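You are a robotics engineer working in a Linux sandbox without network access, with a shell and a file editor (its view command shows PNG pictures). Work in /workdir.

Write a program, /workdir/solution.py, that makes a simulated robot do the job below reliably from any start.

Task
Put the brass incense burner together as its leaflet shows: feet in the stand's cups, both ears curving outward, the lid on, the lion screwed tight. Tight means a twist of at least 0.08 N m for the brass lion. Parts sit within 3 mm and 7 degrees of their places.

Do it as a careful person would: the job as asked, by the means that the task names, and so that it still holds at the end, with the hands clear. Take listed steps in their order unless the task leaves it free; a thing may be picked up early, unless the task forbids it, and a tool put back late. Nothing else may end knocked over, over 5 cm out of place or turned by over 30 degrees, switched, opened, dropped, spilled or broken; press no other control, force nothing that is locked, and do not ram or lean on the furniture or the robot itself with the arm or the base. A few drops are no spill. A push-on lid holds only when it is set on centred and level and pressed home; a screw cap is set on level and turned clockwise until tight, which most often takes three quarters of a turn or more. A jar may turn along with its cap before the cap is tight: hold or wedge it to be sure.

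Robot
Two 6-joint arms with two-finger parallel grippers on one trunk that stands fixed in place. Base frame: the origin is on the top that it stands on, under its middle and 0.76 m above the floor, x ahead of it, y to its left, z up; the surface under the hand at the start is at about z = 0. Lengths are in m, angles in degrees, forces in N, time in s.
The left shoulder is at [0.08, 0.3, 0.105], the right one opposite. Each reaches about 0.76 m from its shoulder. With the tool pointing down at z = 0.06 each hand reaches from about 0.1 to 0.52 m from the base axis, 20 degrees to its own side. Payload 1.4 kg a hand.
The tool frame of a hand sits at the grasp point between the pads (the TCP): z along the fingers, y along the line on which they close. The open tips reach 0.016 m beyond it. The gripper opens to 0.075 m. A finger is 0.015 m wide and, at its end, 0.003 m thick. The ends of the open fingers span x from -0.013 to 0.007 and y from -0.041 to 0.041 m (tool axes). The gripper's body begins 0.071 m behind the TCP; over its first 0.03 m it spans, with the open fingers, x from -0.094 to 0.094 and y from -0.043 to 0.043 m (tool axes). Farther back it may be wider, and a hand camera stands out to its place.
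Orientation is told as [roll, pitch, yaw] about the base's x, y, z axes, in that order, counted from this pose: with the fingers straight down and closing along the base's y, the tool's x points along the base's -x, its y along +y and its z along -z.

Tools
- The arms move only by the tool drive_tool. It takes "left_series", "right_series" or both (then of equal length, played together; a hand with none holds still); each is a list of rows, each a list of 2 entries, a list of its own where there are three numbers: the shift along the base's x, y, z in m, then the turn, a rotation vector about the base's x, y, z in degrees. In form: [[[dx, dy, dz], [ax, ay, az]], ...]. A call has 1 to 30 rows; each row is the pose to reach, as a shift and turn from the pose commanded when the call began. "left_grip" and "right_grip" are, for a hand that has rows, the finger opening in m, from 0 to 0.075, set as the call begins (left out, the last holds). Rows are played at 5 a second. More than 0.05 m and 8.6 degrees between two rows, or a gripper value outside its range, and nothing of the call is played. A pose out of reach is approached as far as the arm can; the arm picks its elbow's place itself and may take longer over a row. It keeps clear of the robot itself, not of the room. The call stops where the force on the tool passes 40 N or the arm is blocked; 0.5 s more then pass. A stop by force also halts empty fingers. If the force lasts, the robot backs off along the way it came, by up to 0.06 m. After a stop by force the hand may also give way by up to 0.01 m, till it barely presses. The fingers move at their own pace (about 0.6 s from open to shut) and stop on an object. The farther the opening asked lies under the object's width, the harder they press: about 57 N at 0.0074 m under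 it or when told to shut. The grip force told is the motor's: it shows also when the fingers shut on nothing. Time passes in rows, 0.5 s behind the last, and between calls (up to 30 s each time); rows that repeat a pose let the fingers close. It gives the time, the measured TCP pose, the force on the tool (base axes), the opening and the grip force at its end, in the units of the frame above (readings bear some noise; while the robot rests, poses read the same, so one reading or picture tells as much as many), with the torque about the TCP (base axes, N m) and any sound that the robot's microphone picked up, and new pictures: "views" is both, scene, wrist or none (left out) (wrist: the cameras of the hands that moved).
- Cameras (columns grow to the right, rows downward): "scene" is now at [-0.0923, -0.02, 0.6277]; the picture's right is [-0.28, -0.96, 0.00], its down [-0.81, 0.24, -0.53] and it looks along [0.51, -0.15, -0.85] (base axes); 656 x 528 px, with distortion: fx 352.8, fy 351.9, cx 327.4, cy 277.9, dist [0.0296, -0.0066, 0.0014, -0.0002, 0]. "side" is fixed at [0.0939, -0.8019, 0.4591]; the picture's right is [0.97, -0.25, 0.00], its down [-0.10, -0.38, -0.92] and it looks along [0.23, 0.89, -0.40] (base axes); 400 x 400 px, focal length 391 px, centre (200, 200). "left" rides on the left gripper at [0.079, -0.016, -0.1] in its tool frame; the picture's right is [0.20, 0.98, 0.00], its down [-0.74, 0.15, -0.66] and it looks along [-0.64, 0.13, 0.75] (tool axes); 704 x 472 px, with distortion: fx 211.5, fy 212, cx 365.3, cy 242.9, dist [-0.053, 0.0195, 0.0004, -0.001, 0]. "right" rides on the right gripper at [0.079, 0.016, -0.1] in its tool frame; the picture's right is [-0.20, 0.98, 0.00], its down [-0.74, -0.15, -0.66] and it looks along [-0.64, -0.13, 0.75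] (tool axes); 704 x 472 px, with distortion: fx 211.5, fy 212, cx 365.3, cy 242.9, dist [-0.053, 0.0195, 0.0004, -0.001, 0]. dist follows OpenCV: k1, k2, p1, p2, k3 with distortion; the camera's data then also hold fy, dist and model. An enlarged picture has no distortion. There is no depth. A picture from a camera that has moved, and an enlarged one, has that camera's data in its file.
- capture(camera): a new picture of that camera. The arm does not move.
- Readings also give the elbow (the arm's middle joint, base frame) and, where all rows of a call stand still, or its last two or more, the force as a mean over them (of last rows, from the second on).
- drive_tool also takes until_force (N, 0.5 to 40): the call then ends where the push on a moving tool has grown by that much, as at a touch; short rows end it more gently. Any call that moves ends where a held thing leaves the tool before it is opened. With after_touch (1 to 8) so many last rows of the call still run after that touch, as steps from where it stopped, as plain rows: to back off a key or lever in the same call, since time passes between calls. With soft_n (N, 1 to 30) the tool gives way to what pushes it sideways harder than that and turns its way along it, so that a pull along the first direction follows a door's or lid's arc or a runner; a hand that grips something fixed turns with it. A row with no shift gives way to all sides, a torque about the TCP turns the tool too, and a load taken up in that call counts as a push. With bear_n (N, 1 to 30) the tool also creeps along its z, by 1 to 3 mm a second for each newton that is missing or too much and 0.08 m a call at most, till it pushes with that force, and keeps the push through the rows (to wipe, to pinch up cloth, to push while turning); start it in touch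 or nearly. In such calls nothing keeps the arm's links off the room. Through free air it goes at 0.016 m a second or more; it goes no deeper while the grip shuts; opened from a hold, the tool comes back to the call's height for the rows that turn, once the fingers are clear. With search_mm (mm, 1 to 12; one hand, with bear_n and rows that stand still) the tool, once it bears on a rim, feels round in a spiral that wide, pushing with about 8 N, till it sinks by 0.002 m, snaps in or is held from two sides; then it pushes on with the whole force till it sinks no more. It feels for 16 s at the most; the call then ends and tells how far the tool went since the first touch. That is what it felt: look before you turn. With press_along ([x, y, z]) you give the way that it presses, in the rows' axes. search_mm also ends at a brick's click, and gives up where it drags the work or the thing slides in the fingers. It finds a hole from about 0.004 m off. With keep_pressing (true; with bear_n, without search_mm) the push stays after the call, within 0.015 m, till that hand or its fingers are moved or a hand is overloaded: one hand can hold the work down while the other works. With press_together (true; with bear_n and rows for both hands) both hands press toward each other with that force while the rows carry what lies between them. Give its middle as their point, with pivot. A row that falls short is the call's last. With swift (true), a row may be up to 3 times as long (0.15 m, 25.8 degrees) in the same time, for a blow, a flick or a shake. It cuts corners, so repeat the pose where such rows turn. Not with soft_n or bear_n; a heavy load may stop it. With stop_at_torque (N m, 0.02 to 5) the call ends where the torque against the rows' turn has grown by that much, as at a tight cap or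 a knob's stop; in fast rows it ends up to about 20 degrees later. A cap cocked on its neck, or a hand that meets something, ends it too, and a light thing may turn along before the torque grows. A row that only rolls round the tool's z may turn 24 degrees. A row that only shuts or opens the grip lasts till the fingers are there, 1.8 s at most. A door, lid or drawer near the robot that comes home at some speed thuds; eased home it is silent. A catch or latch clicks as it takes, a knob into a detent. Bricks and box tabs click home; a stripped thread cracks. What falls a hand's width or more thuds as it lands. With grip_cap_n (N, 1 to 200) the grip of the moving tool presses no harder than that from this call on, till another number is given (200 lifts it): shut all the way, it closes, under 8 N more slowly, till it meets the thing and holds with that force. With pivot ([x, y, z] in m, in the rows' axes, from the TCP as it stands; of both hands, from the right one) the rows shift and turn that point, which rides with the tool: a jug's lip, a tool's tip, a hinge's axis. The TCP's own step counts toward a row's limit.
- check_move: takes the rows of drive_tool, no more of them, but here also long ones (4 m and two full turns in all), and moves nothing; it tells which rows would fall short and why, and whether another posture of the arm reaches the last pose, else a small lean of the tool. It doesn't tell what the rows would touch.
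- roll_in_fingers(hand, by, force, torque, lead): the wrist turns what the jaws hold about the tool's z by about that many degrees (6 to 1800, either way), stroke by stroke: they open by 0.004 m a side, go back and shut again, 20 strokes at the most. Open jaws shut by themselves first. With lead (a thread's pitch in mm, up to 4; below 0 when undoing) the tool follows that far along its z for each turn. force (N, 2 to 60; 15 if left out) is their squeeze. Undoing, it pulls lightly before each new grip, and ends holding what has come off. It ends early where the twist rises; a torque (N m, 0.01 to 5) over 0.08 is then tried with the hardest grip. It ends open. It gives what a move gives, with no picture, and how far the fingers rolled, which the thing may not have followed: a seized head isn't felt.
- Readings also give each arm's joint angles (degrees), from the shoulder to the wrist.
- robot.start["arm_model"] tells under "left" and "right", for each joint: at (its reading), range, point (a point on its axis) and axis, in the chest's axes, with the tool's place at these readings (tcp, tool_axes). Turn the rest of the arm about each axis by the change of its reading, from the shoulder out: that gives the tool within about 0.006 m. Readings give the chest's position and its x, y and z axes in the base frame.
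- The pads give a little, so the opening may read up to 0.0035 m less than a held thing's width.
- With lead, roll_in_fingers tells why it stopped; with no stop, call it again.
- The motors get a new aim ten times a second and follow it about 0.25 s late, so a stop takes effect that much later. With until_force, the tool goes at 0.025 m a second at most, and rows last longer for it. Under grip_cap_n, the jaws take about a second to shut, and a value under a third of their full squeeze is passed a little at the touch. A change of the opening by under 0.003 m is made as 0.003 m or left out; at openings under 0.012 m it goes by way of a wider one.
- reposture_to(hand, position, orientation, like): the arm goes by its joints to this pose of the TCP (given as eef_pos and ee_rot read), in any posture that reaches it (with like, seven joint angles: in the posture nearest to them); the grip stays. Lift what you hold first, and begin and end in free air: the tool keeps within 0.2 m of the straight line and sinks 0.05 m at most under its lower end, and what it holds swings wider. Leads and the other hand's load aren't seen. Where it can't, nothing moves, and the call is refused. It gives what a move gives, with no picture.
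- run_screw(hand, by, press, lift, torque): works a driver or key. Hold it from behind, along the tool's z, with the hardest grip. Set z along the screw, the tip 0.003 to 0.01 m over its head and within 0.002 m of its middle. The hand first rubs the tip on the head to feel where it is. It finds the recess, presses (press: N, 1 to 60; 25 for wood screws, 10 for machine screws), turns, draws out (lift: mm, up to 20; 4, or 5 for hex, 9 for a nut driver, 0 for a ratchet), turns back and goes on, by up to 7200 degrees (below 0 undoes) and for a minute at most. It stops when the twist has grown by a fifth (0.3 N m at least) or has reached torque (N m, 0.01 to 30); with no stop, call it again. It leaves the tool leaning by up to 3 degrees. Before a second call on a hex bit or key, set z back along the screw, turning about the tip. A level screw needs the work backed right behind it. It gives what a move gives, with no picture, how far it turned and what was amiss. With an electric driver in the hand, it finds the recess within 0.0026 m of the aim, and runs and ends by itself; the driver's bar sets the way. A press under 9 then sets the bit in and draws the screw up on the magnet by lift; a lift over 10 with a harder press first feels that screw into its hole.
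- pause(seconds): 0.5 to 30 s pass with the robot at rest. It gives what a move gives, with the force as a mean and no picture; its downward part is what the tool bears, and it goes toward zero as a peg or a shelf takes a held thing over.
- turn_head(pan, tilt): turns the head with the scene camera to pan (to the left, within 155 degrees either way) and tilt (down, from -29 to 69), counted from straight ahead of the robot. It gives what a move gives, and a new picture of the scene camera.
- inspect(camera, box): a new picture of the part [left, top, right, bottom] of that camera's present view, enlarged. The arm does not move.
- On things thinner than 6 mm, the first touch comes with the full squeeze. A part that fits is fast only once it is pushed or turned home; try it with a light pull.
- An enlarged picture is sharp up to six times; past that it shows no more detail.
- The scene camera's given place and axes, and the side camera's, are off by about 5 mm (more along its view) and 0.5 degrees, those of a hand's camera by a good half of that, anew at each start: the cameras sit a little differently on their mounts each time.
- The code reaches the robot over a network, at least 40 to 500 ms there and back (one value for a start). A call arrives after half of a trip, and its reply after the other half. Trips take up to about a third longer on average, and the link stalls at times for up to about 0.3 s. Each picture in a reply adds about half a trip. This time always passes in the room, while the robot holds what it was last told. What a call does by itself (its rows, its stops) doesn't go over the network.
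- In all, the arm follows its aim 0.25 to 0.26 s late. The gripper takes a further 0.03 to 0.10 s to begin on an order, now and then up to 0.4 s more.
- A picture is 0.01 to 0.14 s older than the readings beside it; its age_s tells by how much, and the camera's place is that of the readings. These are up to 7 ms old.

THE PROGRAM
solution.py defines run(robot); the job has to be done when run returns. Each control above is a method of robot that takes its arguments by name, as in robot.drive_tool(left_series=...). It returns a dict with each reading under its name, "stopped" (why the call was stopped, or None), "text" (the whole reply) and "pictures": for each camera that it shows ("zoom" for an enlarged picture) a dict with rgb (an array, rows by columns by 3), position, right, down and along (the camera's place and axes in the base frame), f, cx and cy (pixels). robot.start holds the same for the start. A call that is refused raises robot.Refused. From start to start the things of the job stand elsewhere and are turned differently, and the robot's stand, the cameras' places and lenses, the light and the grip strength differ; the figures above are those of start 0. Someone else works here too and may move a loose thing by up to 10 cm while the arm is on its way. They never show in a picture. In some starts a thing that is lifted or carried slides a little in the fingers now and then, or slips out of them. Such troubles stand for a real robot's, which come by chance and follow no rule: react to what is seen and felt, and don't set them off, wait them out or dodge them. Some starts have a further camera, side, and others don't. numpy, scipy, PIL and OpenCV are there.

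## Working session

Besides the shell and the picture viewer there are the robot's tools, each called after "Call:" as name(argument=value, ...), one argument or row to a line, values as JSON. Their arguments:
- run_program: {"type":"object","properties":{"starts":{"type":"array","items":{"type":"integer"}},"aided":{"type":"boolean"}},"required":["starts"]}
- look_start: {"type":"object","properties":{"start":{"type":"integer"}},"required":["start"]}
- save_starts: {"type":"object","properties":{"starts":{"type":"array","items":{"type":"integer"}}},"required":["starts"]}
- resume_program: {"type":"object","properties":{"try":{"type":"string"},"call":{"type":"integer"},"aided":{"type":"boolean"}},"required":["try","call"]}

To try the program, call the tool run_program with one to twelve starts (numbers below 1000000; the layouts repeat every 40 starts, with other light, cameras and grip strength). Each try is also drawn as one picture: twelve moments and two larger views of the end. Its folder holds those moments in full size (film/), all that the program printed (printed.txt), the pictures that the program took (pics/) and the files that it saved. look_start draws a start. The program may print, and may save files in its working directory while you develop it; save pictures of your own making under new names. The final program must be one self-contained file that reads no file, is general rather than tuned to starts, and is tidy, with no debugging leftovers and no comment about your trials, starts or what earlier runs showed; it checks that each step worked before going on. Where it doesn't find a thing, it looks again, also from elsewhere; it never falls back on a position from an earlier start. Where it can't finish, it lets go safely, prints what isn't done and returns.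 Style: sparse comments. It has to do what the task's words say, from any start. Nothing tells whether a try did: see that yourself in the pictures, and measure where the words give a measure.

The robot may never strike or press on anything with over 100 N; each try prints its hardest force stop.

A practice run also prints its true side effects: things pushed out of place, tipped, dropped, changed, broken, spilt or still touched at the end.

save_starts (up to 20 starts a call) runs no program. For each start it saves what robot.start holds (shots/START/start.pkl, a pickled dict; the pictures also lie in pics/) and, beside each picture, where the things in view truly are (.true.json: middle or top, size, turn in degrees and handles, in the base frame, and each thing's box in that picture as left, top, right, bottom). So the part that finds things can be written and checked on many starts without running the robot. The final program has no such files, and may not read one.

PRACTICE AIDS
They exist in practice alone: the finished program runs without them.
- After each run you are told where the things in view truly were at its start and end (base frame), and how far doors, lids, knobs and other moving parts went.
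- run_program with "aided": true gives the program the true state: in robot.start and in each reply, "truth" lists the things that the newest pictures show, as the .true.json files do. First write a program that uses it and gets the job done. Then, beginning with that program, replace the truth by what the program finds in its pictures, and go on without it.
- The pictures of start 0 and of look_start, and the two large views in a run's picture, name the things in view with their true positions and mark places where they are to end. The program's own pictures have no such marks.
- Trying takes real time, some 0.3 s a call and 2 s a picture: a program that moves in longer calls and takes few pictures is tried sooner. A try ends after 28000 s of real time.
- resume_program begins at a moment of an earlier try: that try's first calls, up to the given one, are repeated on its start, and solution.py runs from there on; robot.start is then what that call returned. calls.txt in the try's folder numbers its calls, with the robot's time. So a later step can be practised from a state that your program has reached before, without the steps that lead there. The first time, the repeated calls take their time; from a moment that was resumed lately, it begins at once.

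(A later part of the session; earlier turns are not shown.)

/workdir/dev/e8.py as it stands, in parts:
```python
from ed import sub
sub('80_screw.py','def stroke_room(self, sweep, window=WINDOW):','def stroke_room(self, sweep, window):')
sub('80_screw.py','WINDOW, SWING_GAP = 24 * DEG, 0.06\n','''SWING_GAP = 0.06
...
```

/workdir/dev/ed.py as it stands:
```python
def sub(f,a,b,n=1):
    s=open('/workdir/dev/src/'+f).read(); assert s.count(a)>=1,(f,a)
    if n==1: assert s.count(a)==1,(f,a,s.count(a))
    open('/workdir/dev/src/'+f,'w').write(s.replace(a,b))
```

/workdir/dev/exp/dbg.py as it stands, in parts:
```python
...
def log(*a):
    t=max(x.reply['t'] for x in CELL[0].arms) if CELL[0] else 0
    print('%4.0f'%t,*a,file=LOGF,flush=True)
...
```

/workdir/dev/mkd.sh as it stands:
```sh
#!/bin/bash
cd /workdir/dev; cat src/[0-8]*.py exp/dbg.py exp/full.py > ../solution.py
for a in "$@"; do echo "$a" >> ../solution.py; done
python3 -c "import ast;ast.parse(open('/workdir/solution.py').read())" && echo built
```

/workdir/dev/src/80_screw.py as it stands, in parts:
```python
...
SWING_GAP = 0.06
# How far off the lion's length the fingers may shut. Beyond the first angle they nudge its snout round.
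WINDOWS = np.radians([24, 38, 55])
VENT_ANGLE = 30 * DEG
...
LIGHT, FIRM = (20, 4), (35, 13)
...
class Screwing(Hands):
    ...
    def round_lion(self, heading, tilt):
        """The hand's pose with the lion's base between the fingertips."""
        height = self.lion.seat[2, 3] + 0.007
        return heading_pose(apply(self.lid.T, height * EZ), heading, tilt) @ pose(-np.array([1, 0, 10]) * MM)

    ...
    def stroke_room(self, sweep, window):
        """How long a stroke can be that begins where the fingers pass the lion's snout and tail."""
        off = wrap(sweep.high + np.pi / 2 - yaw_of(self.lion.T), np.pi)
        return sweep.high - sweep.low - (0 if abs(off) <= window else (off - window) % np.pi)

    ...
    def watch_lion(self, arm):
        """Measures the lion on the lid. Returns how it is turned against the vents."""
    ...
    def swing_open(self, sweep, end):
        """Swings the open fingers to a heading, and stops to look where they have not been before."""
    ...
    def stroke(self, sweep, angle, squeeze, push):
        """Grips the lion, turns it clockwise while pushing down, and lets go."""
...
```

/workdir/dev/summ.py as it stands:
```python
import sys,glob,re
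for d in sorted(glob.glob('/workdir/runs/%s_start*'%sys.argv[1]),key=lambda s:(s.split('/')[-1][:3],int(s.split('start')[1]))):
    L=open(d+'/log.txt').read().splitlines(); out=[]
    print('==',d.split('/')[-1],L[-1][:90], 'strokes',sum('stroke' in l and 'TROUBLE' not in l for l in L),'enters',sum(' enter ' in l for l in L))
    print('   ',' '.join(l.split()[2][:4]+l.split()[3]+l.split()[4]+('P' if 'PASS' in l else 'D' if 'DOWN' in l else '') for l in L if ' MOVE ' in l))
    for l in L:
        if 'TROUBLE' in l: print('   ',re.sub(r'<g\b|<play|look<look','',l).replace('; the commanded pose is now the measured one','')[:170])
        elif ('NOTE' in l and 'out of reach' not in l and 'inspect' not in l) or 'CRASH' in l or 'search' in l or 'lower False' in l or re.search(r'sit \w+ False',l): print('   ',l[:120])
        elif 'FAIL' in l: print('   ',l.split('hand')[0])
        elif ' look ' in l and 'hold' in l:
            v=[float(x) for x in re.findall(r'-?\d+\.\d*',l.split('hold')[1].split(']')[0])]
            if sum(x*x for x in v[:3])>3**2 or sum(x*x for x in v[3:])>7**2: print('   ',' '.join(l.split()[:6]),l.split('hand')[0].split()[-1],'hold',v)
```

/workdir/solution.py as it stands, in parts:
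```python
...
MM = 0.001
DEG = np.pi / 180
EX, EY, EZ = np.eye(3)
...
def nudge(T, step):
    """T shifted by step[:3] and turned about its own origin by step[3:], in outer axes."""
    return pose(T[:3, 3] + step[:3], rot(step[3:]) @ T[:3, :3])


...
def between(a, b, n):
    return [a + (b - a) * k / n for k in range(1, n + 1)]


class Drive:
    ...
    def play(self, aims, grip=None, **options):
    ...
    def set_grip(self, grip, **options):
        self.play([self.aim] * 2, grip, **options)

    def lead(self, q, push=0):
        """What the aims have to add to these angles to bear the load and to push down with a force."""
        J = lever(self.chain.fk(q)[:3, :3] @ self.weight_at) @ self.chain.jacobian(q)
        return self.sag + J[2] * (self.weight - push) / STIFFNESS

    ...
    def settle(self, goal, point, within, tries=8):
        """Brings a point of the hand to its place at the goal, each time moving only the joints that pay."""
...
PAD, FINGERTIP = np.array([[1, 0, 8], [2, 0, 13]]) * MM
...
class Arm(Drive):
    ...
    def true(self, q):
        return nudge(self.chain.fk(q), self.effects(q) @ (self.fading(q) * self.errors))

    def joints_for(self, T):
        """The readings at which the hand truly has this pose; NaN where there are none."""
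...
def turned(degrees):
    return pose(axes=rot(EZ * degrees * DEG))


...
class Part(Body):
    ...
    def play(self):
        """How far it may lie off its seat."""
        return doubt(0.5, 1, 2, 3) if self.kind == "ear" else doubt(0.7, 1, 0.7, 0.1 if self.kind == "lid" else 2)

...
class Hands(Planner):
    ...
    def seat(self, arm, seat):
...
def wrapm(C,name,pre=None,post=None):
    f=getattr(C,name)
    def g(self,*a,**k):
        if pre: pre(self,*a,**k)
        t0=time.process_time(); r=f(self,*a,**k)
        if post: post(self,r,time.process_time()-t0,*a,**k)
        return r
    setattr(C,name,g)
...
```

```bash
cd /workdir/dev; python3 summ.py 044; ls -lat exp | head -40; grep -l -i "torque\|twist" exp/* t*.py e*.py
```

```text
== 044_start89 1371 END calls 814 cpu 192 [] strokes 41 enters 1
    bowl1.0r ear5.7rP ear0.0l ear0.0r lid0.0l lion9.5lD lion4.1l
== 044_start90 1255 END calls 659 cpu 249 [] strokes 15 enters 1
    bowl0.3l bowl6.5rD bowl0.0l bowl0.0r ear0.1r ear9.4rP ear4.7lP ear0.1r lid0.1r lion3.9r lion3.2r
     104 TROUBLE stopped in row 16 (left hand): the held thing left the tool @ play<follow<slide<pick
    162 look 9 r ok x29 bowl:0.72/0.70 hold [-40.2, 0.0, 4.1, 0.0, -23.7, 2.1]
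    184 look 10 r ok x2 bowl:0.65/0.54 hold [-2.2, -0.3, 9.0, 0.2, -0.7, 0.1]
     247 TROUBLE stopped in row 13 (left hand): the held thing left the tool @ play<follow<slide<pick
    307 look 16 r ok x2 bowl:0.64/0.69 hold [19.4, -0.3, -9.5, 1.5, 12.9, 3.2]
     772 TROUBLE the lion has swung in the fingers @ <watch<align
     772  look 57 r FAIL x2 lid:0.66/0.78 stand:-1.00/0.53 bowl:0.45/0.60 ear:0.88/0.78 ear:0.74/0.72 lion:0.52/0.60 
== 044_start91 1052 END calls 563 cpu 168 [] strokes 13 enters 1
    ear12.6rD bowl0.1l bowl1.7r ear0.3r ear4.7rP ear0.1l lid0.0l lion3.8r
     161 TROUBLE the bowl is not where it was expected @ <approach<pick<advance
     161  look 10 l FAIL x2 bowl:0.08/0.11 
    247 look 15 r ok x1 bowl:0.35/0.63 hold [2.2, -0.2, 2.7, 1.0, -0.7, 1.8]
    594 look 50 r ok x1 lion:0.68/-1.00 hold [-2.8, -0.2, 1.3, -2.0, -1.9, -1.6]
== 044_start92 1055 END calls 541 cpu 140 [] strokes 16 enters 1
    bowl0.4r ear0.0r ear6.2rP ear1.3l lid0.0r lion4.5l
== 044_start93 1108 END calls 622 cpu 157 [] strokes 15 enters 1
    bowl0.2r ear0.1r ear1.1r ear3.1r ear8.1lP ear1.1r lid0.0r lid0.0r lion0.6l
     173 TROUBLE stopped in row 5 (right hand): the held thing left the tool @ play<follow<carry<draw_out
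     222 TROUBLE stopped in row 5 (right hand): the held thing left the tool @ play<follow<carry<draw_out
     475 TROUBLE the lid is not where it was expected @ <approach<pick<advance
     475  look 37 r FAIL x2 lid:0.00/0.00 
== 044_start94 1096 END calls 564 cpu 164 [] strokes 15 enters 1
    bowl0.2r bowl0.3r ear0.1l lion7.8lD ear0.1r lid0.1r lion1.0r
      91 TROUBLE the bowl is not where it was expected @ <approach<pick<advance
      91  look 6 r FAIL x2 bowl:0.07/0.06 
    423 look 31 r ok x1 ear:0.77/0.82 hold [-5.7, -0.8, 2.4, 0.6, -4.0, -0.1]
    445 look 34 r ok x2 ear:0.72/0.64 hold [-3.8, 0.2, 3.7, -1.2, -6.7, -1.4]
== 044_start95 1280 END calls 581 cpu 192 [] strokes 16 enters 1
    bowl0.2r ear0.0r ear9.3rP ear4.7lP ear0.1r lid0.0r lion3.5l
== 044_start96 1030 END calls 561 cpu 151 [] strokes 16 enters 1
    bowl0.2r ear0.1r ear9.9lP ear0.7r lid0.1r lion3.1r
== 044_start97 1036 END calls 563 cpu 171 [] strokes 16 enters 1
    bowl0.6r bowl2.3r ear0.0r ear9.4rP ear4.6lP ear0.1r lid0.0r lion4.4r
      82 TROUBLE the bowl is not where it was expected @ <approach<pick<advance
      82  look 5 r FAIL x2 bowl:0.02/0.03 
    490 look 43 r ok x1 lid:0.55/0.85 hold [4.6, -0.3, 2.1, 0.4, 0.6, -0.4]
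== 044_start98 1127 END calls 573 cpu 142 [] strokes 15 enters 1
    bowl0.2r ear8.3rP ear0.2l ear0.1r lid0.0r lion3.9r
     276   lower False [-3.  -2.7 17.2 -0.6 -0.3 -0.6]
== 044_start99 1020 END calls 547 cpu 145 [] strokes 15 enters 1
    bowl0.1r ear0.0r ear6.3lP ear1.2r lid0.1r lion1.3l
== 044_start100 1432 END calls 644 cpu 187 [] strokes 15 enters 1
    ear12.9rD bowl0.2r bowl0.5l ear2.8r ear2.7r ear3.7l ear10.1lD ear3.3r lid0.0r lion0.3l
     169 TROUBLE the bowl is not where it was expected @ <approach<pick<advance
     169  look 10 r FAIL x2 bowl:0.03/0.06 
     348    NOTE drive_tool heard: thud
     354 TROUBLE stopped in row 5 (right hand): the held thing left the tool @ play<follow<travel
    505 look 31 l ok x1 ear:0.81/0.58 hold [0.3, 3.3, 0.0, -0.8, 0.4, 6.8]
     560 TROUBLE a pose is out of reach @ carry<lower<seat
    792 look 48 r ok x1 lid:0.58/0.82 hold [3.9, 0.1, 1.9, 0.1, 0.6, -0.1]
total 92
drwxr-xr-x 11 agent agent 4096 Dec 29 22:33 ..
drwxr-xr-x  2 agent agent 4096 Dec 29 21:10 .
-rw-r--r--  1 agent agent 5813 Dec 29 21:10 dbg.py
-rw-r--r--  1 agent agent 4118 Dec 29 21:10 full.py
-rw-r--r--  1 agent agent   84 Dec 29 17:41 e51.py
-rw-r--r--  1 agent agent  949 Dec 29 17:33 e50.py
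-rw-r--r--  1 agent agent  254 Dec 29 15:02 e14.py
-rw-r--r--  1 agent agent  749 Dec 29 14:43 e13.py
-rw-r--r--  1 agent agent  607 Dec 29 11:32 e12.py
-rw-r--r--  1 agent agent 1690 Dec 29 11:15 e11.py
-rw-r--r--  1 agent agent 1168 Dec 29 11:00 e10.py
-rw-r--r--  1 agent agent 1478 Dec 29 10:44 e9.py
-rw-r--r--  1 agent agent 1651 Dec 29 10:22 e8.py
-rw-r--r--  1 agent agent 1501 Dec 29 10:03 e7.py
-rw-r--r--  1 agent agent  948 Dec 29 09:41 e6.py
-rw-r--r--  1 agent agent  719 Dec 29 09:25 e5.py
-rw-r--r--  1 agent agent 1002 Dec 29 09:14 e4.py
-rw-r--r--  1 agent agent 1240 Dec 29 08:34 e3.py
-rw-r--r--  1 agent agent 2423 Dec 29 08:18 e2.py
-rw-r--r--  1 agent agent 3345 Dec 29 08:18 base.py
-rw-r--r--  1 agent agent 2222 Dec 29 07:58 e1.py
exp/dbg.py
exp/e10.py
exp/e11.py
exp/e9.py
```

```bash
cd /workdir/dev; cat exp/e9.py exp/e11.py exp/e12.py; grep -n "stroke\|lion head" /workdir/runs/044_start89/log.txt | cut -c1-110 | awk 'NR>20' | head -110
```

```text
def run(robot):
    c=restore(Screwing,robot,'/workdir/runs/018_start23/ck_lion.pkl')
    c.lion.seat=inv(c.lid.T)@c.lion.T
    sw=c.sweeps()
    for s in sw: log(s.arm.side,np.array(s[1:])/DEG,'stroke %.0f'%((c.stroke_start(s)-s.low)/DEG))
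    s=max(sw,key=lambda s:s.high-s.low); arm=s.arm; h=s.entry
    c.travel(arm,arm.joints_for(backed(c.round_lion(h,s.tilt),APPROACH)),SWING_GAP); c.watch_lion(arm)
    c.slide(arm,c.round_lion(h,s.tilt)); c.watch_lion(arm)
    c.swing(s,h,s.low); h=s.low; c.watch_lion(arm)
    for k in range(7):
        h1=c.stroke_start(s); log('stroke',k,(h1-s.low)/DEG)
        if h1<s.low+5*DEG: break
        c.swing(s,h,h1); c.watch_lion(arm); h=h1
        arm.settle(arm.joints_for(c.round_lion(h,s.tilt)),PAD,.8*MM,4)
        arm.play([arm.aim]*2,grip=0,grip_cap_n=20); log('   gap',arm.gap)
        n=int((h1-s.low)/(36*DEG))+1
        for h2 in between(h1,s.low,n):
            q=c.swing(s,h,h2,push=4); h=h2
            log('   turned %.0f'%((h1-h)/DEG),'lag',(q-arm.q)/DEG,offset(arm.true(arm.q),arm.true(q))/U,'F',arm.reply[arm.side+'_ft_force'],arm.reply[arm.side+'_torque']); truth(c,('lion','lid','bowl'))
        arm.play([arm.aim]*2,grip=SWING_GAP)
        c.lion.T=nudge(c.lion.T,np.r_[0,0,0,0,0,h-h1]); c.lion.seat=inv(c.lid.T)@c.lion.T
        c.watch_lion(arm); log('   lion',c.lion.seat[2,3]/MM-KNOB_TOP,yaw_of(c.lion.T)/DEG); save(c,'s%d'%k)
    c.swing(s,h,s.entry); c.slide(arm,backed(arm.true(arm.q),APPROACH)); c.park(arm)
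def seg(c,s,h,h2,push,**o):
    arm=s.arm
    path=[arm.joints_for(c.round_lion(x,s.tilt)) for x in between(h,h2,10)]
    lean,aims=np.zeros(6),[arm.q+arm.lead(arm.q,p) for p in between(0,push,4)]
    for b,q in zip([arm.q,*path],path):
        lean=np.clip(lean+(q-b)/(0.04*DEG),-1,1); aims.append(q+arm.lead(q,push)+arm.band*lean)
    try: arm.play([*aims,*aims[-1:]*3],**o)
    except Trouble as e: log('T',e)
    log('   push',push,'lag',(q-arm.q)/DEG,offset(arm.true(arm.q),arm.true(q))/U,'F',arm.reply[arm.side+'_ft_force'],arm.reply[arm.side+'_torque']); truth(c,('lion','lid','bowl','stand'))
    arm.play([q+arm.lead(q,p) for p in between(push,0,3)])
def run(robot):
    c=restore(Screwing,robot,'/workdir/runs/020_start23/ck_s9.pkl')
    sw=c.sweeps()
    s=max(sw,key=lambda s:s.high-s.low); arm=s.arm; h=s.low
    h1=c.stroke_start(s); log('stroke',(h1-s.low)/DEG)
    for pushes in ([0]*4,[6,10,15,20],[20]*4):
        h1=c.stroke_start(s)
        c.swing(s,h,h1); c.watch_lion(arm); h=h1
        if pushes[0]:
            arm.settle(arm.joints_for(c.round_lion(h,s.tilt)),PAD,.8*MM,4)
            arm.play([arm.aim]*2,grip=0,grip_cap_n=35); log('   gap',arm.gap)
        else: h=h1
        if h1-s.low<60*DEG: pushes=pushes[:1]
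        for h2,p in zip(between(h1,s.low,len(pushes)),pushes):
            seg(c,s,h,h2,p); h=h2
        arm.play([arm.aim]*2,grip=SWING_GAP)
        if pushes[0]: c.lion.T=nudge(c.lion.T,np.r_[0,0,0,0,0,h-h1]); c.lion.seat=inv(c.lid.T)@c.lion.T
        c.watch_lion(arm); log('   lion',c.lion.seat[2,3]/MM-KNOB_TOP,yaw_of(c.lion.T)/DEG); save(c,'p%d'%pushes[0])
    c.swing(s,h,s.entry); c.slide(arm,backed(arm.true(arm.q),APPROACH)); c.park(arm)
def check(c):
    T=c.robot.capture(camera='scene')['truth']
    for p in c.parts:
        ts=[t for t in T if t['name'].endswith(p.kind)]
        if p.T is None or not ts: log('  MISSING',p.kind,len(ts)); continue
        H=apply(p.T,p.shape.hull); mid=(H.min(0)+H.max(0))/2
        d=min(np.linalg.norm(np.array(t['centre'])-mid) for t in ts)
        if d>0.008 or not p.sure: log('  OFF',p.kind,p.sure,d)
def run(robot):
    c=Hands(Counted(robot))
    for a in c.arms:
        a.follow([a.tucked(0),a.parking])
    c.overview(); check(c)
    for a in c.arms: c.calibrate(a); c.park(a)
    save(c,'cal')
175: 735   lion head 74 yaw -40.5 vents 2.8 gap 2.12 sup 0.64 true -41.0 16.0 1.2s
177: 749   stroke 49 push 4
179: 749   lion head 25 yaw -87.4 vents -14.1 gap 1.79 sup 0.62 true -87.0 16.0 0.8s
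181: 758   lion head 145 yaw -85.7 vents -11.4 gap 1.80 sup 0.61 true -87.0 16.0 1.1s
183: 775   stroke 120 push 4
185: 775   lion head 25 yaw 137.2 vents 3.6 gap 1.63 sup 0.65 true 137.0 13.0 0.9s
187: 781   lion head 71 yaw 137.9 vents 4.1 gap 1.25 sup 0.61 true 137.0 13.0 1.1s
189: 794   stroke 46 push 4
191: 794   lion head 25 yaw 92.8 vents -10.0 gap 1.33 sup 0.60 true 93.0 12.0 1.1s
193: 804   lion head 145 yaw 93.1 vents -9.0 gap 1.53 sup 0.66 true 93.0 12.0 1.2s
195: 823   stroke 120 push 4
197: 823   lion head 25 yaw -41.2 vents 8.0 gap 1.10 sup 0.67 true -41.0 11.0 1.0s
199: 828   lion head 73 yaw -41.1 vents 8.1 gap 1.11 sup 0.64 true -41.0 11.0 0.8s
201: 839   stroke 48 push 4
203: 839   lion head 25 yaw -87.3 vents -8.2 gap 0.89 sup 0.61 true -87.0 11.0 0.9s
205: 849   lion head 145 yaw -87.1 vents -7.2 gap 0.75 sup 0.60 true -87.0 11.0 1.1s
207: 863   stroke 47 push 13
209: 863   lion head 98 yaw -149.9 vents -10.5 gap 0.73 sup 0.66 true -151.0 11.0 1.3s
211: 868   lion head 144 yaw -152.3 vents -12.5 gap 0.68 sup 0.60 true -151.0 11.0 1.0s
213: 882   stroke 47 push 13
215: 882   lion head 97 yaw 162.7 vents 2.0 gap 0.34 sup 0.64 true 165.0 11.0 1.0s
217: 885   lion head 97 yaw 162.5 vents 1.7 gap 0.28 sup 0.63 true 165.0 11.0 1.0s
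219: 899   stroke 47 push 13
221: 899   lion head 50 yaw 117.1 vents -14.4 gap 0.40 sup 0.61 true 119.0 11.0 0.7s
223: 902   lion head 51 yaw 117.2 vents -14.3 gap 0.39 sup 0.61 true 119.0 11.0 1.0s
225: 914   stroke 26 push 13
227: 914   lion head 25 yaw 94.7 vents -7.3 gap 0.67 sup 0.63 true 94.0 12.0 1.3s
229: 918   lion head 43 yaw 93.8 vents -8.6 gap 0.38 sup 0.61 true 94.0 12.0 1.1s
231: 929   stroke 18 push 13
233: 929   lion head 25 yaw 93.2 vents -14.2 gap 0.40 sup 0.61 true 93.0 17.0 0.7s
235: 932   lion head 41 yaw 92.5 vents 14.9 gap 0.33 sup 0.61 true 93.0 17.0 0.7s
237: 945   stroke 16 push 13
239: 945   lion head 25 yaw 94.2 vents 3.8 gap 0.57 sup 0.61 true 94.0 30.0 0.8s
241: 948   lion head 42 yaw 93.3 vents 2.8 gap 0.44 sup 0.61 true 94.0 30.0 0.8s
243: 958   stroke 17 push 13
245: 958   lion head 25 yaw 95.2 vents -3.3 gap 0.44 sup 0.63 true 95.0 38.0 0.7s
247: 962   lion head 43 yaw 94.4 vents -4.5 gap 0.37 sup 0.62 true 95.0 38.0 0.7s
249: 977   stroke 18 push 13
251: 977   lion head 25 yaw 94.1 vents -2.9 gap 0.51 sup 0.62 true 94.0 37.0 0.8s
253: 981   lion head 42 yaw 93.2 vents -4.2 gap 0.47 sup 0.62 true 94.0 37.0 0.9s
255: 994   stroke 17 push 13
257: 994   lion head 25 yaw 95.7 vents -3.2 gap 0.44 sup 0.62 true 96.0 39.0 0.9s
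259: 998   lion head 44 yaw 94.8 vents -4.5 gap 0.41 sup 0.60 true 96.0 39.0 1.1s
261:1010   stroke 19 push 13
263:1010   lion head 25 yaw 94.4 vents -3.0 gap 0.46 sup 0.61 true 94.0 37.0 1.0s
265:1014   lion head 42 yaw 93.5 vents -4.4 gap 0.24 sup 0.61 true 94.0 37.0 0.9s
267:1026   stroke 17 push 13
269:1026   lion head 25 yaw 94.8 vents -3.1 gap 0.56 sup 0.62 true 95.0 38.0 1.2s
271:1030   lion head 43 yaw 94.1 vents -4.2 gap 0.30 sup 0.61 true 95.0 38.0 1.1s
273:1039   stroke 18 push 13
275:1039   lion head 25 yaw 94.5 vents -2.9 gap 0.42 sup 0.62 true 94.0 37.0 1.1s
277:1043   lion head 43 yaw 93.5 vents -4.6 gap 0.47 sup 0.62 true 94.0 37.0 0.7s
279:1058   stroke 18 push 13
281:1058   lion head 25 yaw 93.8 vents -3.3 gap 0.42 sup 0.60 true 94.0 37.0 1.0s
283:1062   lion head 42 yaw 93.2 vents -4.2 gap 0.33 sup 0.63 true 94.0 37.0 1.1s
285:1073   stroke 17 push 13
287:1073   lion head 25 yaw 93.6 vents -3.1 gap 0.24 sup 0.61 true 93.0 37.0 1.2s
289:1077   lion head 42 yaw 92.7 vents -4.5 gap 0.35 sup 0.62 true 93.0 37.0 1.1s
291:1090   stroke 17 push 13
293:1090   lion head 25 yaw 94.4 vents -3.1 gap 0.40 sup 0.63 true 94.0 37.0 0.9s
295:1094   lion head 42 yaw 93.7 vents -4.2 gap 0.37 sup 0.62 true 94.0 37.0 1.2s
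297:1109   stroke 17 push 13
299:1109   lion head 25 yaw 94.5 vents -3.2 gap 0.50 sup 0.63 true 94.0 38.0 1.2s
301:1113   lion head 42 yaw 93.9 vents -4.1 gap 0.47 sup 0.62 true 94.0 38.0 1.3s
303:1124   stroke 18 push 13
305:1124   lion head 25 yaw 95.5 vents -3.2 gap 0.37 sup 0.63 true 95.0 38.0 0.9s
307:1128   lion head 43 yaw 94.9 vents -4.2 gap 0.37 sup 0.61 true 95.0 38.0 0.9s
309:1144   stroke 18 push 13
311:1144   lion head 25 yaw 94.2 vents -3.3 gap 0.51 sup 0.62 true 94.0 37.0 1.4s
313:1148   lion head 42 yaw 93.6 vents -4.3 gap 0.34 sup 0.61 true 94.0 37.0 1.1s
315:1159   stroke 17 push 13
317:1159   lion head 25 yaw 94.5 vents -3.1 gap 0.40 sup 0.63 true 94.0 37.0 1.1s
319:1162   lion head 42 yaw 93.7 vents -4.3 gap 0.30 sup 0.63 true 94.0 37.0 1.2s
321:1175   stroke 17 push 13
323:1175   lion head 25 yaw 95.1 vents -3.0 gap 0.53 sup 0.64 true 95.0 38.0 1.4s
325:1179   lion head 43 yaw 94.3 vents -4.2 gap 0.31 sup 0.63 true 95.0 38.0 1.0s
327:1188   stroke 18 push 13
329:1188   lion head 25 yaw 95.6 vents -3.1 gap 0.40 sup 0.62 true 95.0 39.0 1.2s
331:1192   lion head 44 yaw 95.0 vents -4.2 gap 0.39 sup 0.61 true 95.0 39.0 1.2s
333:1207   stroke 19 push 13
335:1207   lion head 25 yaw 94.8 vents -3.4 gap 0.51 sup 0.62 true 95.0 38.0 1.2s
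337:1211   lion head 43 yaw 94.2 vents -4.2 gap 0.23 sup 0.62 true 95.0 38.0 1.1s
339:1225   stroke 18 push 13
341:1225   lion head 25 yaw 94.1 vents -2.9 gap 0.45 sup 0.62 true 94.0 37.0 1.8s
343:1230   lion head 42 yaw 93.3 vents -4.1 gap 0.41 sup 0.62 true 94.0 37.0 1.1s
345:1240   stroke 17 push 13
347:1240   lion head 25 yaw 94.5 vents -3.0 gap 0.49 sup 0.62 true 94.0 37.0 1.2s
349:1244   lion head 42 yaw 93.5 vents -4.3 gap 0.38 sup 0.62 true 94.0 37.0 1.1s
351:1253   stroke 18 push 13
353:1253   lion head 25 yaw 94.8 vents -3.2 gap 0.53 sup 0.63 true 95.0 38.0 1.3s
355:1257   lion head 43 yaw 94.2 vents -4.2 gap 0.34 sup 0.62 true 95.0 38.0 1.0s
357:1271   stroke 18 push 13
359:1271   lion head 25 yaw 95.2 vents -3.0 gap 0.44 sup 0.62 true 95.0 38.0 1.3s
361:1275   lion head 43 yaw 94.3 vents -4.3 gap 0.42 sup 0.63 true 95.0 38.0 0.8s
363:1285   stroke 18 push 13
365:1285   lion head 25 yaw 94.1 vents -3.1 gap 0.42 sup 0.62 true 94.0 37.0 0.8s
367:1289   lion head 42 yaw 93.3 vents -4.1 gap 0.39 sup 0.62 true 94.0 37.0 1.2s
369:1298   stroke 17 push 13
371:1298   lion head 25 yaw 92.9 vents -3.4 gap 0.23 sup 0.60 true 93.0 36.0 1.4s
373:1308   lion head 145 yaw 94.0 vents -1.9 gap 0.38 sup 0.66 true 93.0 36.0 1.2s
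375:1319   stroke 47 push 13
377:1319   lion head 98 yaw 31.8 vents -4.4 gap 0.43 sup 0.63 true 33.0 -24.0 1.0s
379:1324   lion head 145 yaw 32.9 vents -3.1 gap 0.32 sup 0.64 true 33.0 -24.0 1.1s
381:1338   stroke 47 push 13
383:1338   lion head 98 yaw -13.2 vents -3.8 gap 0.42 sup 0.55 true -12.0 -69.0 1.1s
385:1341   lion head 101 yaw -13.4 vents -4.0 gap 0.29 sup 0.56 true -12.0 -69.0 1.1s
387:1354   stroke 47 push 13
389:1354   lion head 54 yaw -56.9 vents -3.3 gap 0.30 sup 0.61 true -57.0 -114.0 1.0s
```

```bash
cd /workdir/runs; ls -d 02[0-3]_*; for d in 021* 022*; do echo == $d; grep -E "push|truth|lion " $d/log.txt 2>/dev/null | cut -c1-210 | head -40; done; echo; grep -h " enter " 04[0-4]*/log.txt | awk '{print $3,$4,$5}' | awk '{split($3,a,"\\.\\."); print a[2]-a[1]}' | sort -n | tr '\n' ' '
```

```text
020_start23
021_start23
022_start11
022_start12
022_start14
022_start15
022_start2
022_start3
022_start5
022_start6
022_start7
022_start9
023_start16
023_start17
023_start19
023_start21
023_start24
023_start25
023_start26
023_start27
023_start29
== 021_start23
 827    push 0 lag [ 0.2  0.2  0.1  0.2  0.  -0.3] [ 0.9 -0.3  1.6 -0.6 -0.1  0.4] F [-0.5, -1.7, 1.9] [0.06, -0.02, 0.07]
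 827    truth lion [219.  82. 189.] (-54.0, 0) lid [217.  81. 148.] (-34.0, 0) bowl [216.  80.  78.] (-100.0, 0) stand [216.  79.  17.] (140.0, 0)
 832    push 0 lag [ 0.4  0.3 -0.   0.3  0.3 -0. ] [ 1.2  0.2  1.7 -0.6 -0.1  0.2] F [-0.5, -2.6, 2.9] [0.05, 0.04, 0.02]
 832    truth lion [219.  82. 189.] (-54.0, 0) lid [217.  81. 148.] (-34.0, 0) bowl [216.  80.  78.] (-100.0, 0) stand [216.  79.  17.] (140.0, 0)
 838    push 0 lag [ 0.4 -0.  -0.2  0.3 -0.4 -0.2] [ 2.8  1.3 -1.1  0.2 -0.2  0.7] F [-2.5, 0.2, -2.3] [-0.03, -0.05, 0.05]
 838    truth lion [219.  82. 189.] (-54.0, 0) lid [217.  81. 148.] (-34.0, 0) bowl [216.  80.  78.] (-100.0, 0) stand [216.  79.  17.] (140.0, 0)
 843    push 0 lag [ 0.6 -0.1  0.1 -0.1 -0.3 -0.1] [ 2.3  2.3 -0.5  0.3  0.1  0.7] F [-3.1, -0.5, -2.7] [0.02, 0.01, 0.03]
 843    truth lion [219.  82. 189.] (-54.0, 0) lid [217.  81. 148.] (-34.0, 0) bowl [216.  80.  78.] (-100.0, 0) stand [216.  79.  17.] (140.0, 0)
 845    lion 0.4471920837769332 -55.971751688161085
 868    push 6 lag [ 0.  -0.1  0.1 -0.3  0.  -0.2] [-0.5  0.7 -0.2  0.1  0.2  0.2] F [-1.6, -2.9, 7.3] [0.21, -0.04, 0.14]
 868    truth lion [218.  82. 190.] (-88.0, 1) lid [216.  81. 149.] (-61.0, 1) bowl [216.  80.  78.] (-100.0, 0) stand [216.  79.  17.] (140.0, 0)
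 873    push 10 lag [ 0.3  0.3 -0.4 -0.  -0.2 -0.2] [ 0.5  2.4 -0.8  0.1  0.   0.6] F [-1.6, -2.8, 11.1] [0.28, -0.09, 0.16]
 873    truth lion [219.  82. 190.] (-122.0, 2) lid [217.  81. 149.] (-96.0, 2) bowl [216.  80.  78.] (-100.0, 0) stand [216.  79.  17.] (140.0, 0)
 878    push 15 lag [-0.4 -0.5  0.1 -0.3 -1.7 -1.2] [ 1.2  2.  -3.   1.5  0.2  1.3] F [-3.6, -1.7, 11.5] [0.15, -0.35, 0.18]
 878    truth lion [219.  80. 190.] (-157.0, 1) lid [217.  81. 149.] (-130.0, 1) bowl [217.  80.  78.] (-100.0, 0) stand [216.  79.  17.] (140.0, 0)
 884    push 20 lag [ 0.  -0.9  0.6  0.3 -1.3 -0.8] [ 5.1  0.4 -2.4  1.2 -0.4  0.8] F [-3.8, -0.5, 15.9] [-0.09, -0.41, 0.32]
 884    truth lion [222.  78. 190.] (169.0, 2) lid [221.  80. 149.] (-164.0, 2) bowl [218.  80.  79.] (-100.0, 2) stand [216.  79.  17.] (140.0, 0)
 886    lion 0.6752711577968569 166.50975544049297
 904    push 20 lag [ 0.1 -0.4  0.1 -0.  -0.9 -0.8] [ 2.1  2.3 -2.3  1.2  0.1  0.9] F [-4.3, -1.0, 16.3] [0.02, -0.32, 0.28]
 904    truth lion [216.  80. 189.] (126.0, 0) lid [217.  81. 148.] (152.0, 0) bowl [217.  80.  78.] (-100.0, 0) stand [216.  79.  17.] (140.0, 0)
 906    lion 0.4612502979303059 125.0516550304685
== 022_start11
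  12 overview 5.7s stand [ 361.2 -109.4   17.3] d[ -0.   0. -10.] bowl [ 181.4 -157.7   52.1] d[ -0.  -0. -10.] lid [352.7  45.1  24.9] d[  0.   0. -10.] block [ 382.1 -309.9   13.8] d[  0.  -0. -10.] ear [ 444
== 022_start12
  11 overview 5.0s stand [302.1  72.7  17.2] d[  0.  -0. -10.] bowl [390.2 -75.2  52.1] d[ -0.  -0. -10.] lid [231.9 231.9  24.9] d[  0.   0. -10.] block [470.4  13.1  13.9] d[  0.   0. -10.] ear [505.1  -5.7  
  11   OFF lion True 0.00805424882543109
== 022_start14
  12 overview 5.7s stand [206.2   4.4  17.2] d[  0.  -0. -10.] bowl [ 338.8 -194.7   52.1] d[ -0.   0. -10.] lid [299.7 143.7  25. ] d[  0.  -0. -10.] block [486.2 -43.4  14. ] d[ -0.   0. -10.] ear [512.3 -75.
== 022_start15
  11 overview 5.6s stand [322.4 -34.9  17.2] d[ -0.   0. -10.] bowl [ 401.5 -252.5   52.1] d[ -0.  -0. -10.] lid [253.3  81.7  25. ] d[  0.   0. -10.] block [ 490.  -173.6   13.8] d[ -0.  -0. -10.] ear [ 524.4 
== 022_start2
  12 overview 6.0s stand [ 318.3 -101.    17.3] d[ -0.   0. -10.] bowl [ 155.  -175.    52.1] d[  0.  -0. -10.] lid [398.8   9.6  25. ] d[  0.   0. -10.] block [ 293.9 -287.7   13.9] d[  0.  -0. -10.] ear [333.
  12   OFF lion True 0.016023877101374463
== 022_start3
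  11 overview 5.5s stand [348.1  -9.   17.2] d[  0.   0. -10.] bowl [ 415.4 -196.9   52.1] d[ -0.  -0. -10.] lid [237.7  69.8  25. ] d[  0.  -0. -10.] block [ 507.5 -116.9   13.9] d[ -0.   0. -10.] ear [ 545.6 
== 022_start5
  12 overview 6.0s stand [315.   66.2  17.2] d[ -0.   0. -10.] bowl [ 387.  -151.6   52.1] d[  0.  -0. -10.] lid [198.  120.2  25. ] d[  0.   0. -10.] block [460.  -53.6  13.9] d[  0.   0. -10.] ear [194.  -68.
== 022_start6
  11 overview 5.2s stand [325.6  42.1  17.2] d[ -0.   0. -10.] bowl [ 346.2 -177.9   52.1] d[ -0.  -0. -10.] lid [290.6 197.5  25. ] d[  0.   0. -10.] block [432.1 -86.3  13.9] d[  0.   0. -10.] ear [ 466.4 -10
== 022_start7
  11 overview 6.3s stand [351.9  -6.   17.2] d[ -0.   0. -10.] bowl [ 354.9 -262.5   52.1] d[ -0.  -0. -10.] lid [263.4 103.7  24.9] d[  0.  -0. -10.] block [ 501.2 -162.4   14. ] d[  0.   0. -10.] ear [ 475.4 
== 022_start9
  11 overview 5.4s stand [133.6 -38.6  17.2] d[ -0.   0. -10.] bowl [ 243.3 -287.2   52.1] d[ -0.   0. -10.] lid [391.6 -52.2  25. ] d[  0.  -0. -10.] block [ 393.6 -246.7   13.9] d[ -0.   0. -10.] ear [295.6 -

120 123 129 138 138 138 138 138 138 138 141 141 141 141 141 141 141 141 141 141 141 144 144 144 144 144 144 144 144 147 147 147 150 150 153 
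```

```bash
cd /workdir/dev; cat > t73.py <<'E'
import glob,re,numpy as np
rows=[]
for d in sorted(glob.glob('/workdir/runs/0[34][0-9]_start*')):
    try: L=[l for l in open(d+'/log.txt') if 'lion head' in l or ' stroke ' in l or 'TROUBLE' in l]
    except: continue
    for i,l in enumerate(L):
        if ' stroke ' in l and 'TROUBLE' not in l and i+1<len(L) and 'lion head' in L[i-1]:
            a=L[i-1].split(); h,y=float(a[3]),float(a[5]); ang=float(l.split()[2]); off=(h+90-y+90)%180-90
            if 'lion head' in L[i+1]:
                y2=float(L[i+1].split()[5]); rows.append((off,ang,(y-y2-ang+180)%360-180,d[-11:]))
            else: print(d,off,ang,L[i+1][:100])
R=np.array([r[:3] for r in rows])
for lo in range(-60,60,8):
    k=(R[:,0]>=lo)&(R[:,0]<lo+8)
    if k.any(): print(lo,k.sum(),np.percentile(R[k,2],[0,10,50,90,100]).round())
E
python3 t73.py
```

```text
-44 10 [13. 13. 14. 16. 17.]
-36 17 [ 7.  8. 10. 13. 13.]
-28 64 [-5. -2.  1.  5.  8.]
-20 294 [-9. -5. -2.  1.  2.]
-12 62 [-15. -10.  -4.  -1.   0.]
-4 1 [-3. -3. -3. -3. -3.]
4 6 [ 0.  1.  3. 11. 12.]
12 3 [1. 1. 2. 6. 6.]
20 585 [-8. -4. -2. -0.  3.]
36 24 [-20. -19. -18. -17. -17.]
```

```bash
cd /workdir/dev; export OMP_NUM_THREADS=1 OPENBLAS_NUM_THREADS=1; cat > /tmp/e.py <<'E'
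from ed import sub
sub('80_screw.py','''# How far off the lion's length the fingers may shut. Beyond the first angle they nudge its snout round.
WINDOWS = np.radians([24, 38, 55])''','''# How far off the lion's length the fingers may shut. Past the first angle they nudge its snout, so only clockwise.
WINDOWS = np.radians([24, 38, 55, 70])''')
sub('80_screw.py','''        return sweep.high - sweep.low - (0 if abs(off) <= window else (off - window) % np.pi)''',
'''        return sweep.high - sweep.low - (0 if -window <= off <= WINDOWS[0] else (off - WINDOWS[0]) % np.pi)''')
E
PYTHONPATH=. python3 /tmp/e.py; cat > exp/tq.py <<'E'


def tq(c,sweep):
    if not c.tight: return
    arm=sweep.arm
    for rep in range(2):
        room=c.stroke_room(sweep,WINDOWS[0])
        if room<40*DEG:
            w=next(w for w in WINDOWS if c.stroke_room(sweep,w)>14*DEG); room=c.stroke_room(sweep,w)
            c.swing_open(sweep,sweep.low+room); c.stroke(sweep,room,*LIGHT); c.watch_lion(arm); continue
        out=[]
        for push in (0,FIRM[1]):
            c.swing_open(sweep,sweep.low+room); h=c.heading; M=[]
            if push:
                arm.settle(arm.joints_for(c.round_lion(h,sweep.tilt)),PAD,.8*MM,4); arm.set_grip(0,grip_cap_n=FIRM[0])
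                arm.play([arm.q+arm.lead(arm.q,f) for f in between(0,push,3)])
            lean=np.zeros(6); b=arm.q
            for h2 in between(h,h-min(room,47*DEG),4):
                aims=[]
                for x in between(h,h2,3):
                    q=arm.joints_for(c.round_lion(x,sweep.tilt)); lean=np.clip(lean+(q-b)/(0.04*DEG),-1,1); b=q
                    aims.append(q+arm.lead(q,push)+arm.band*lean)
                arm.play([*aims,*aims[-1:]*4]); h=h2
                F,T=np.array(arm.reply[arm.side+'_ft_force']),np.array(arm.reply[arm.side+'_torque'])
                r=arm.true(arm.q)[:3,3]-c.lid.T[:3,3]; M.append([F[2],(T+np.cross(r,F))[2]])
            c.heading=h; arm.play([q+arm.lead(q)]*2); arm.set_grip(SWING_GAP); out.append(np.array(M))
            if push:
                a=min(room,47*DEG); c.lion.T=nudge(c.lion.T,np.r_[0,0,0,-a*EZ]); c.lion.seat=c.lion.seat@turned(-a/DEG)
        d=out[1]-out[0]; log('TWIST Fz',d[:,0],'Mz cNm',d[:,1]*100,'free',out[0][:,1]*100); c.watch_lion(arm)
wrapm(Job,'leave',tq)
E
./mkd.sh ATTEMPTS=12; cat exp/tq.py >> ../solution.py; python3 -c "import ast;ast.parse(open('/workdir/solution.py').read())"
```

```text
built
```

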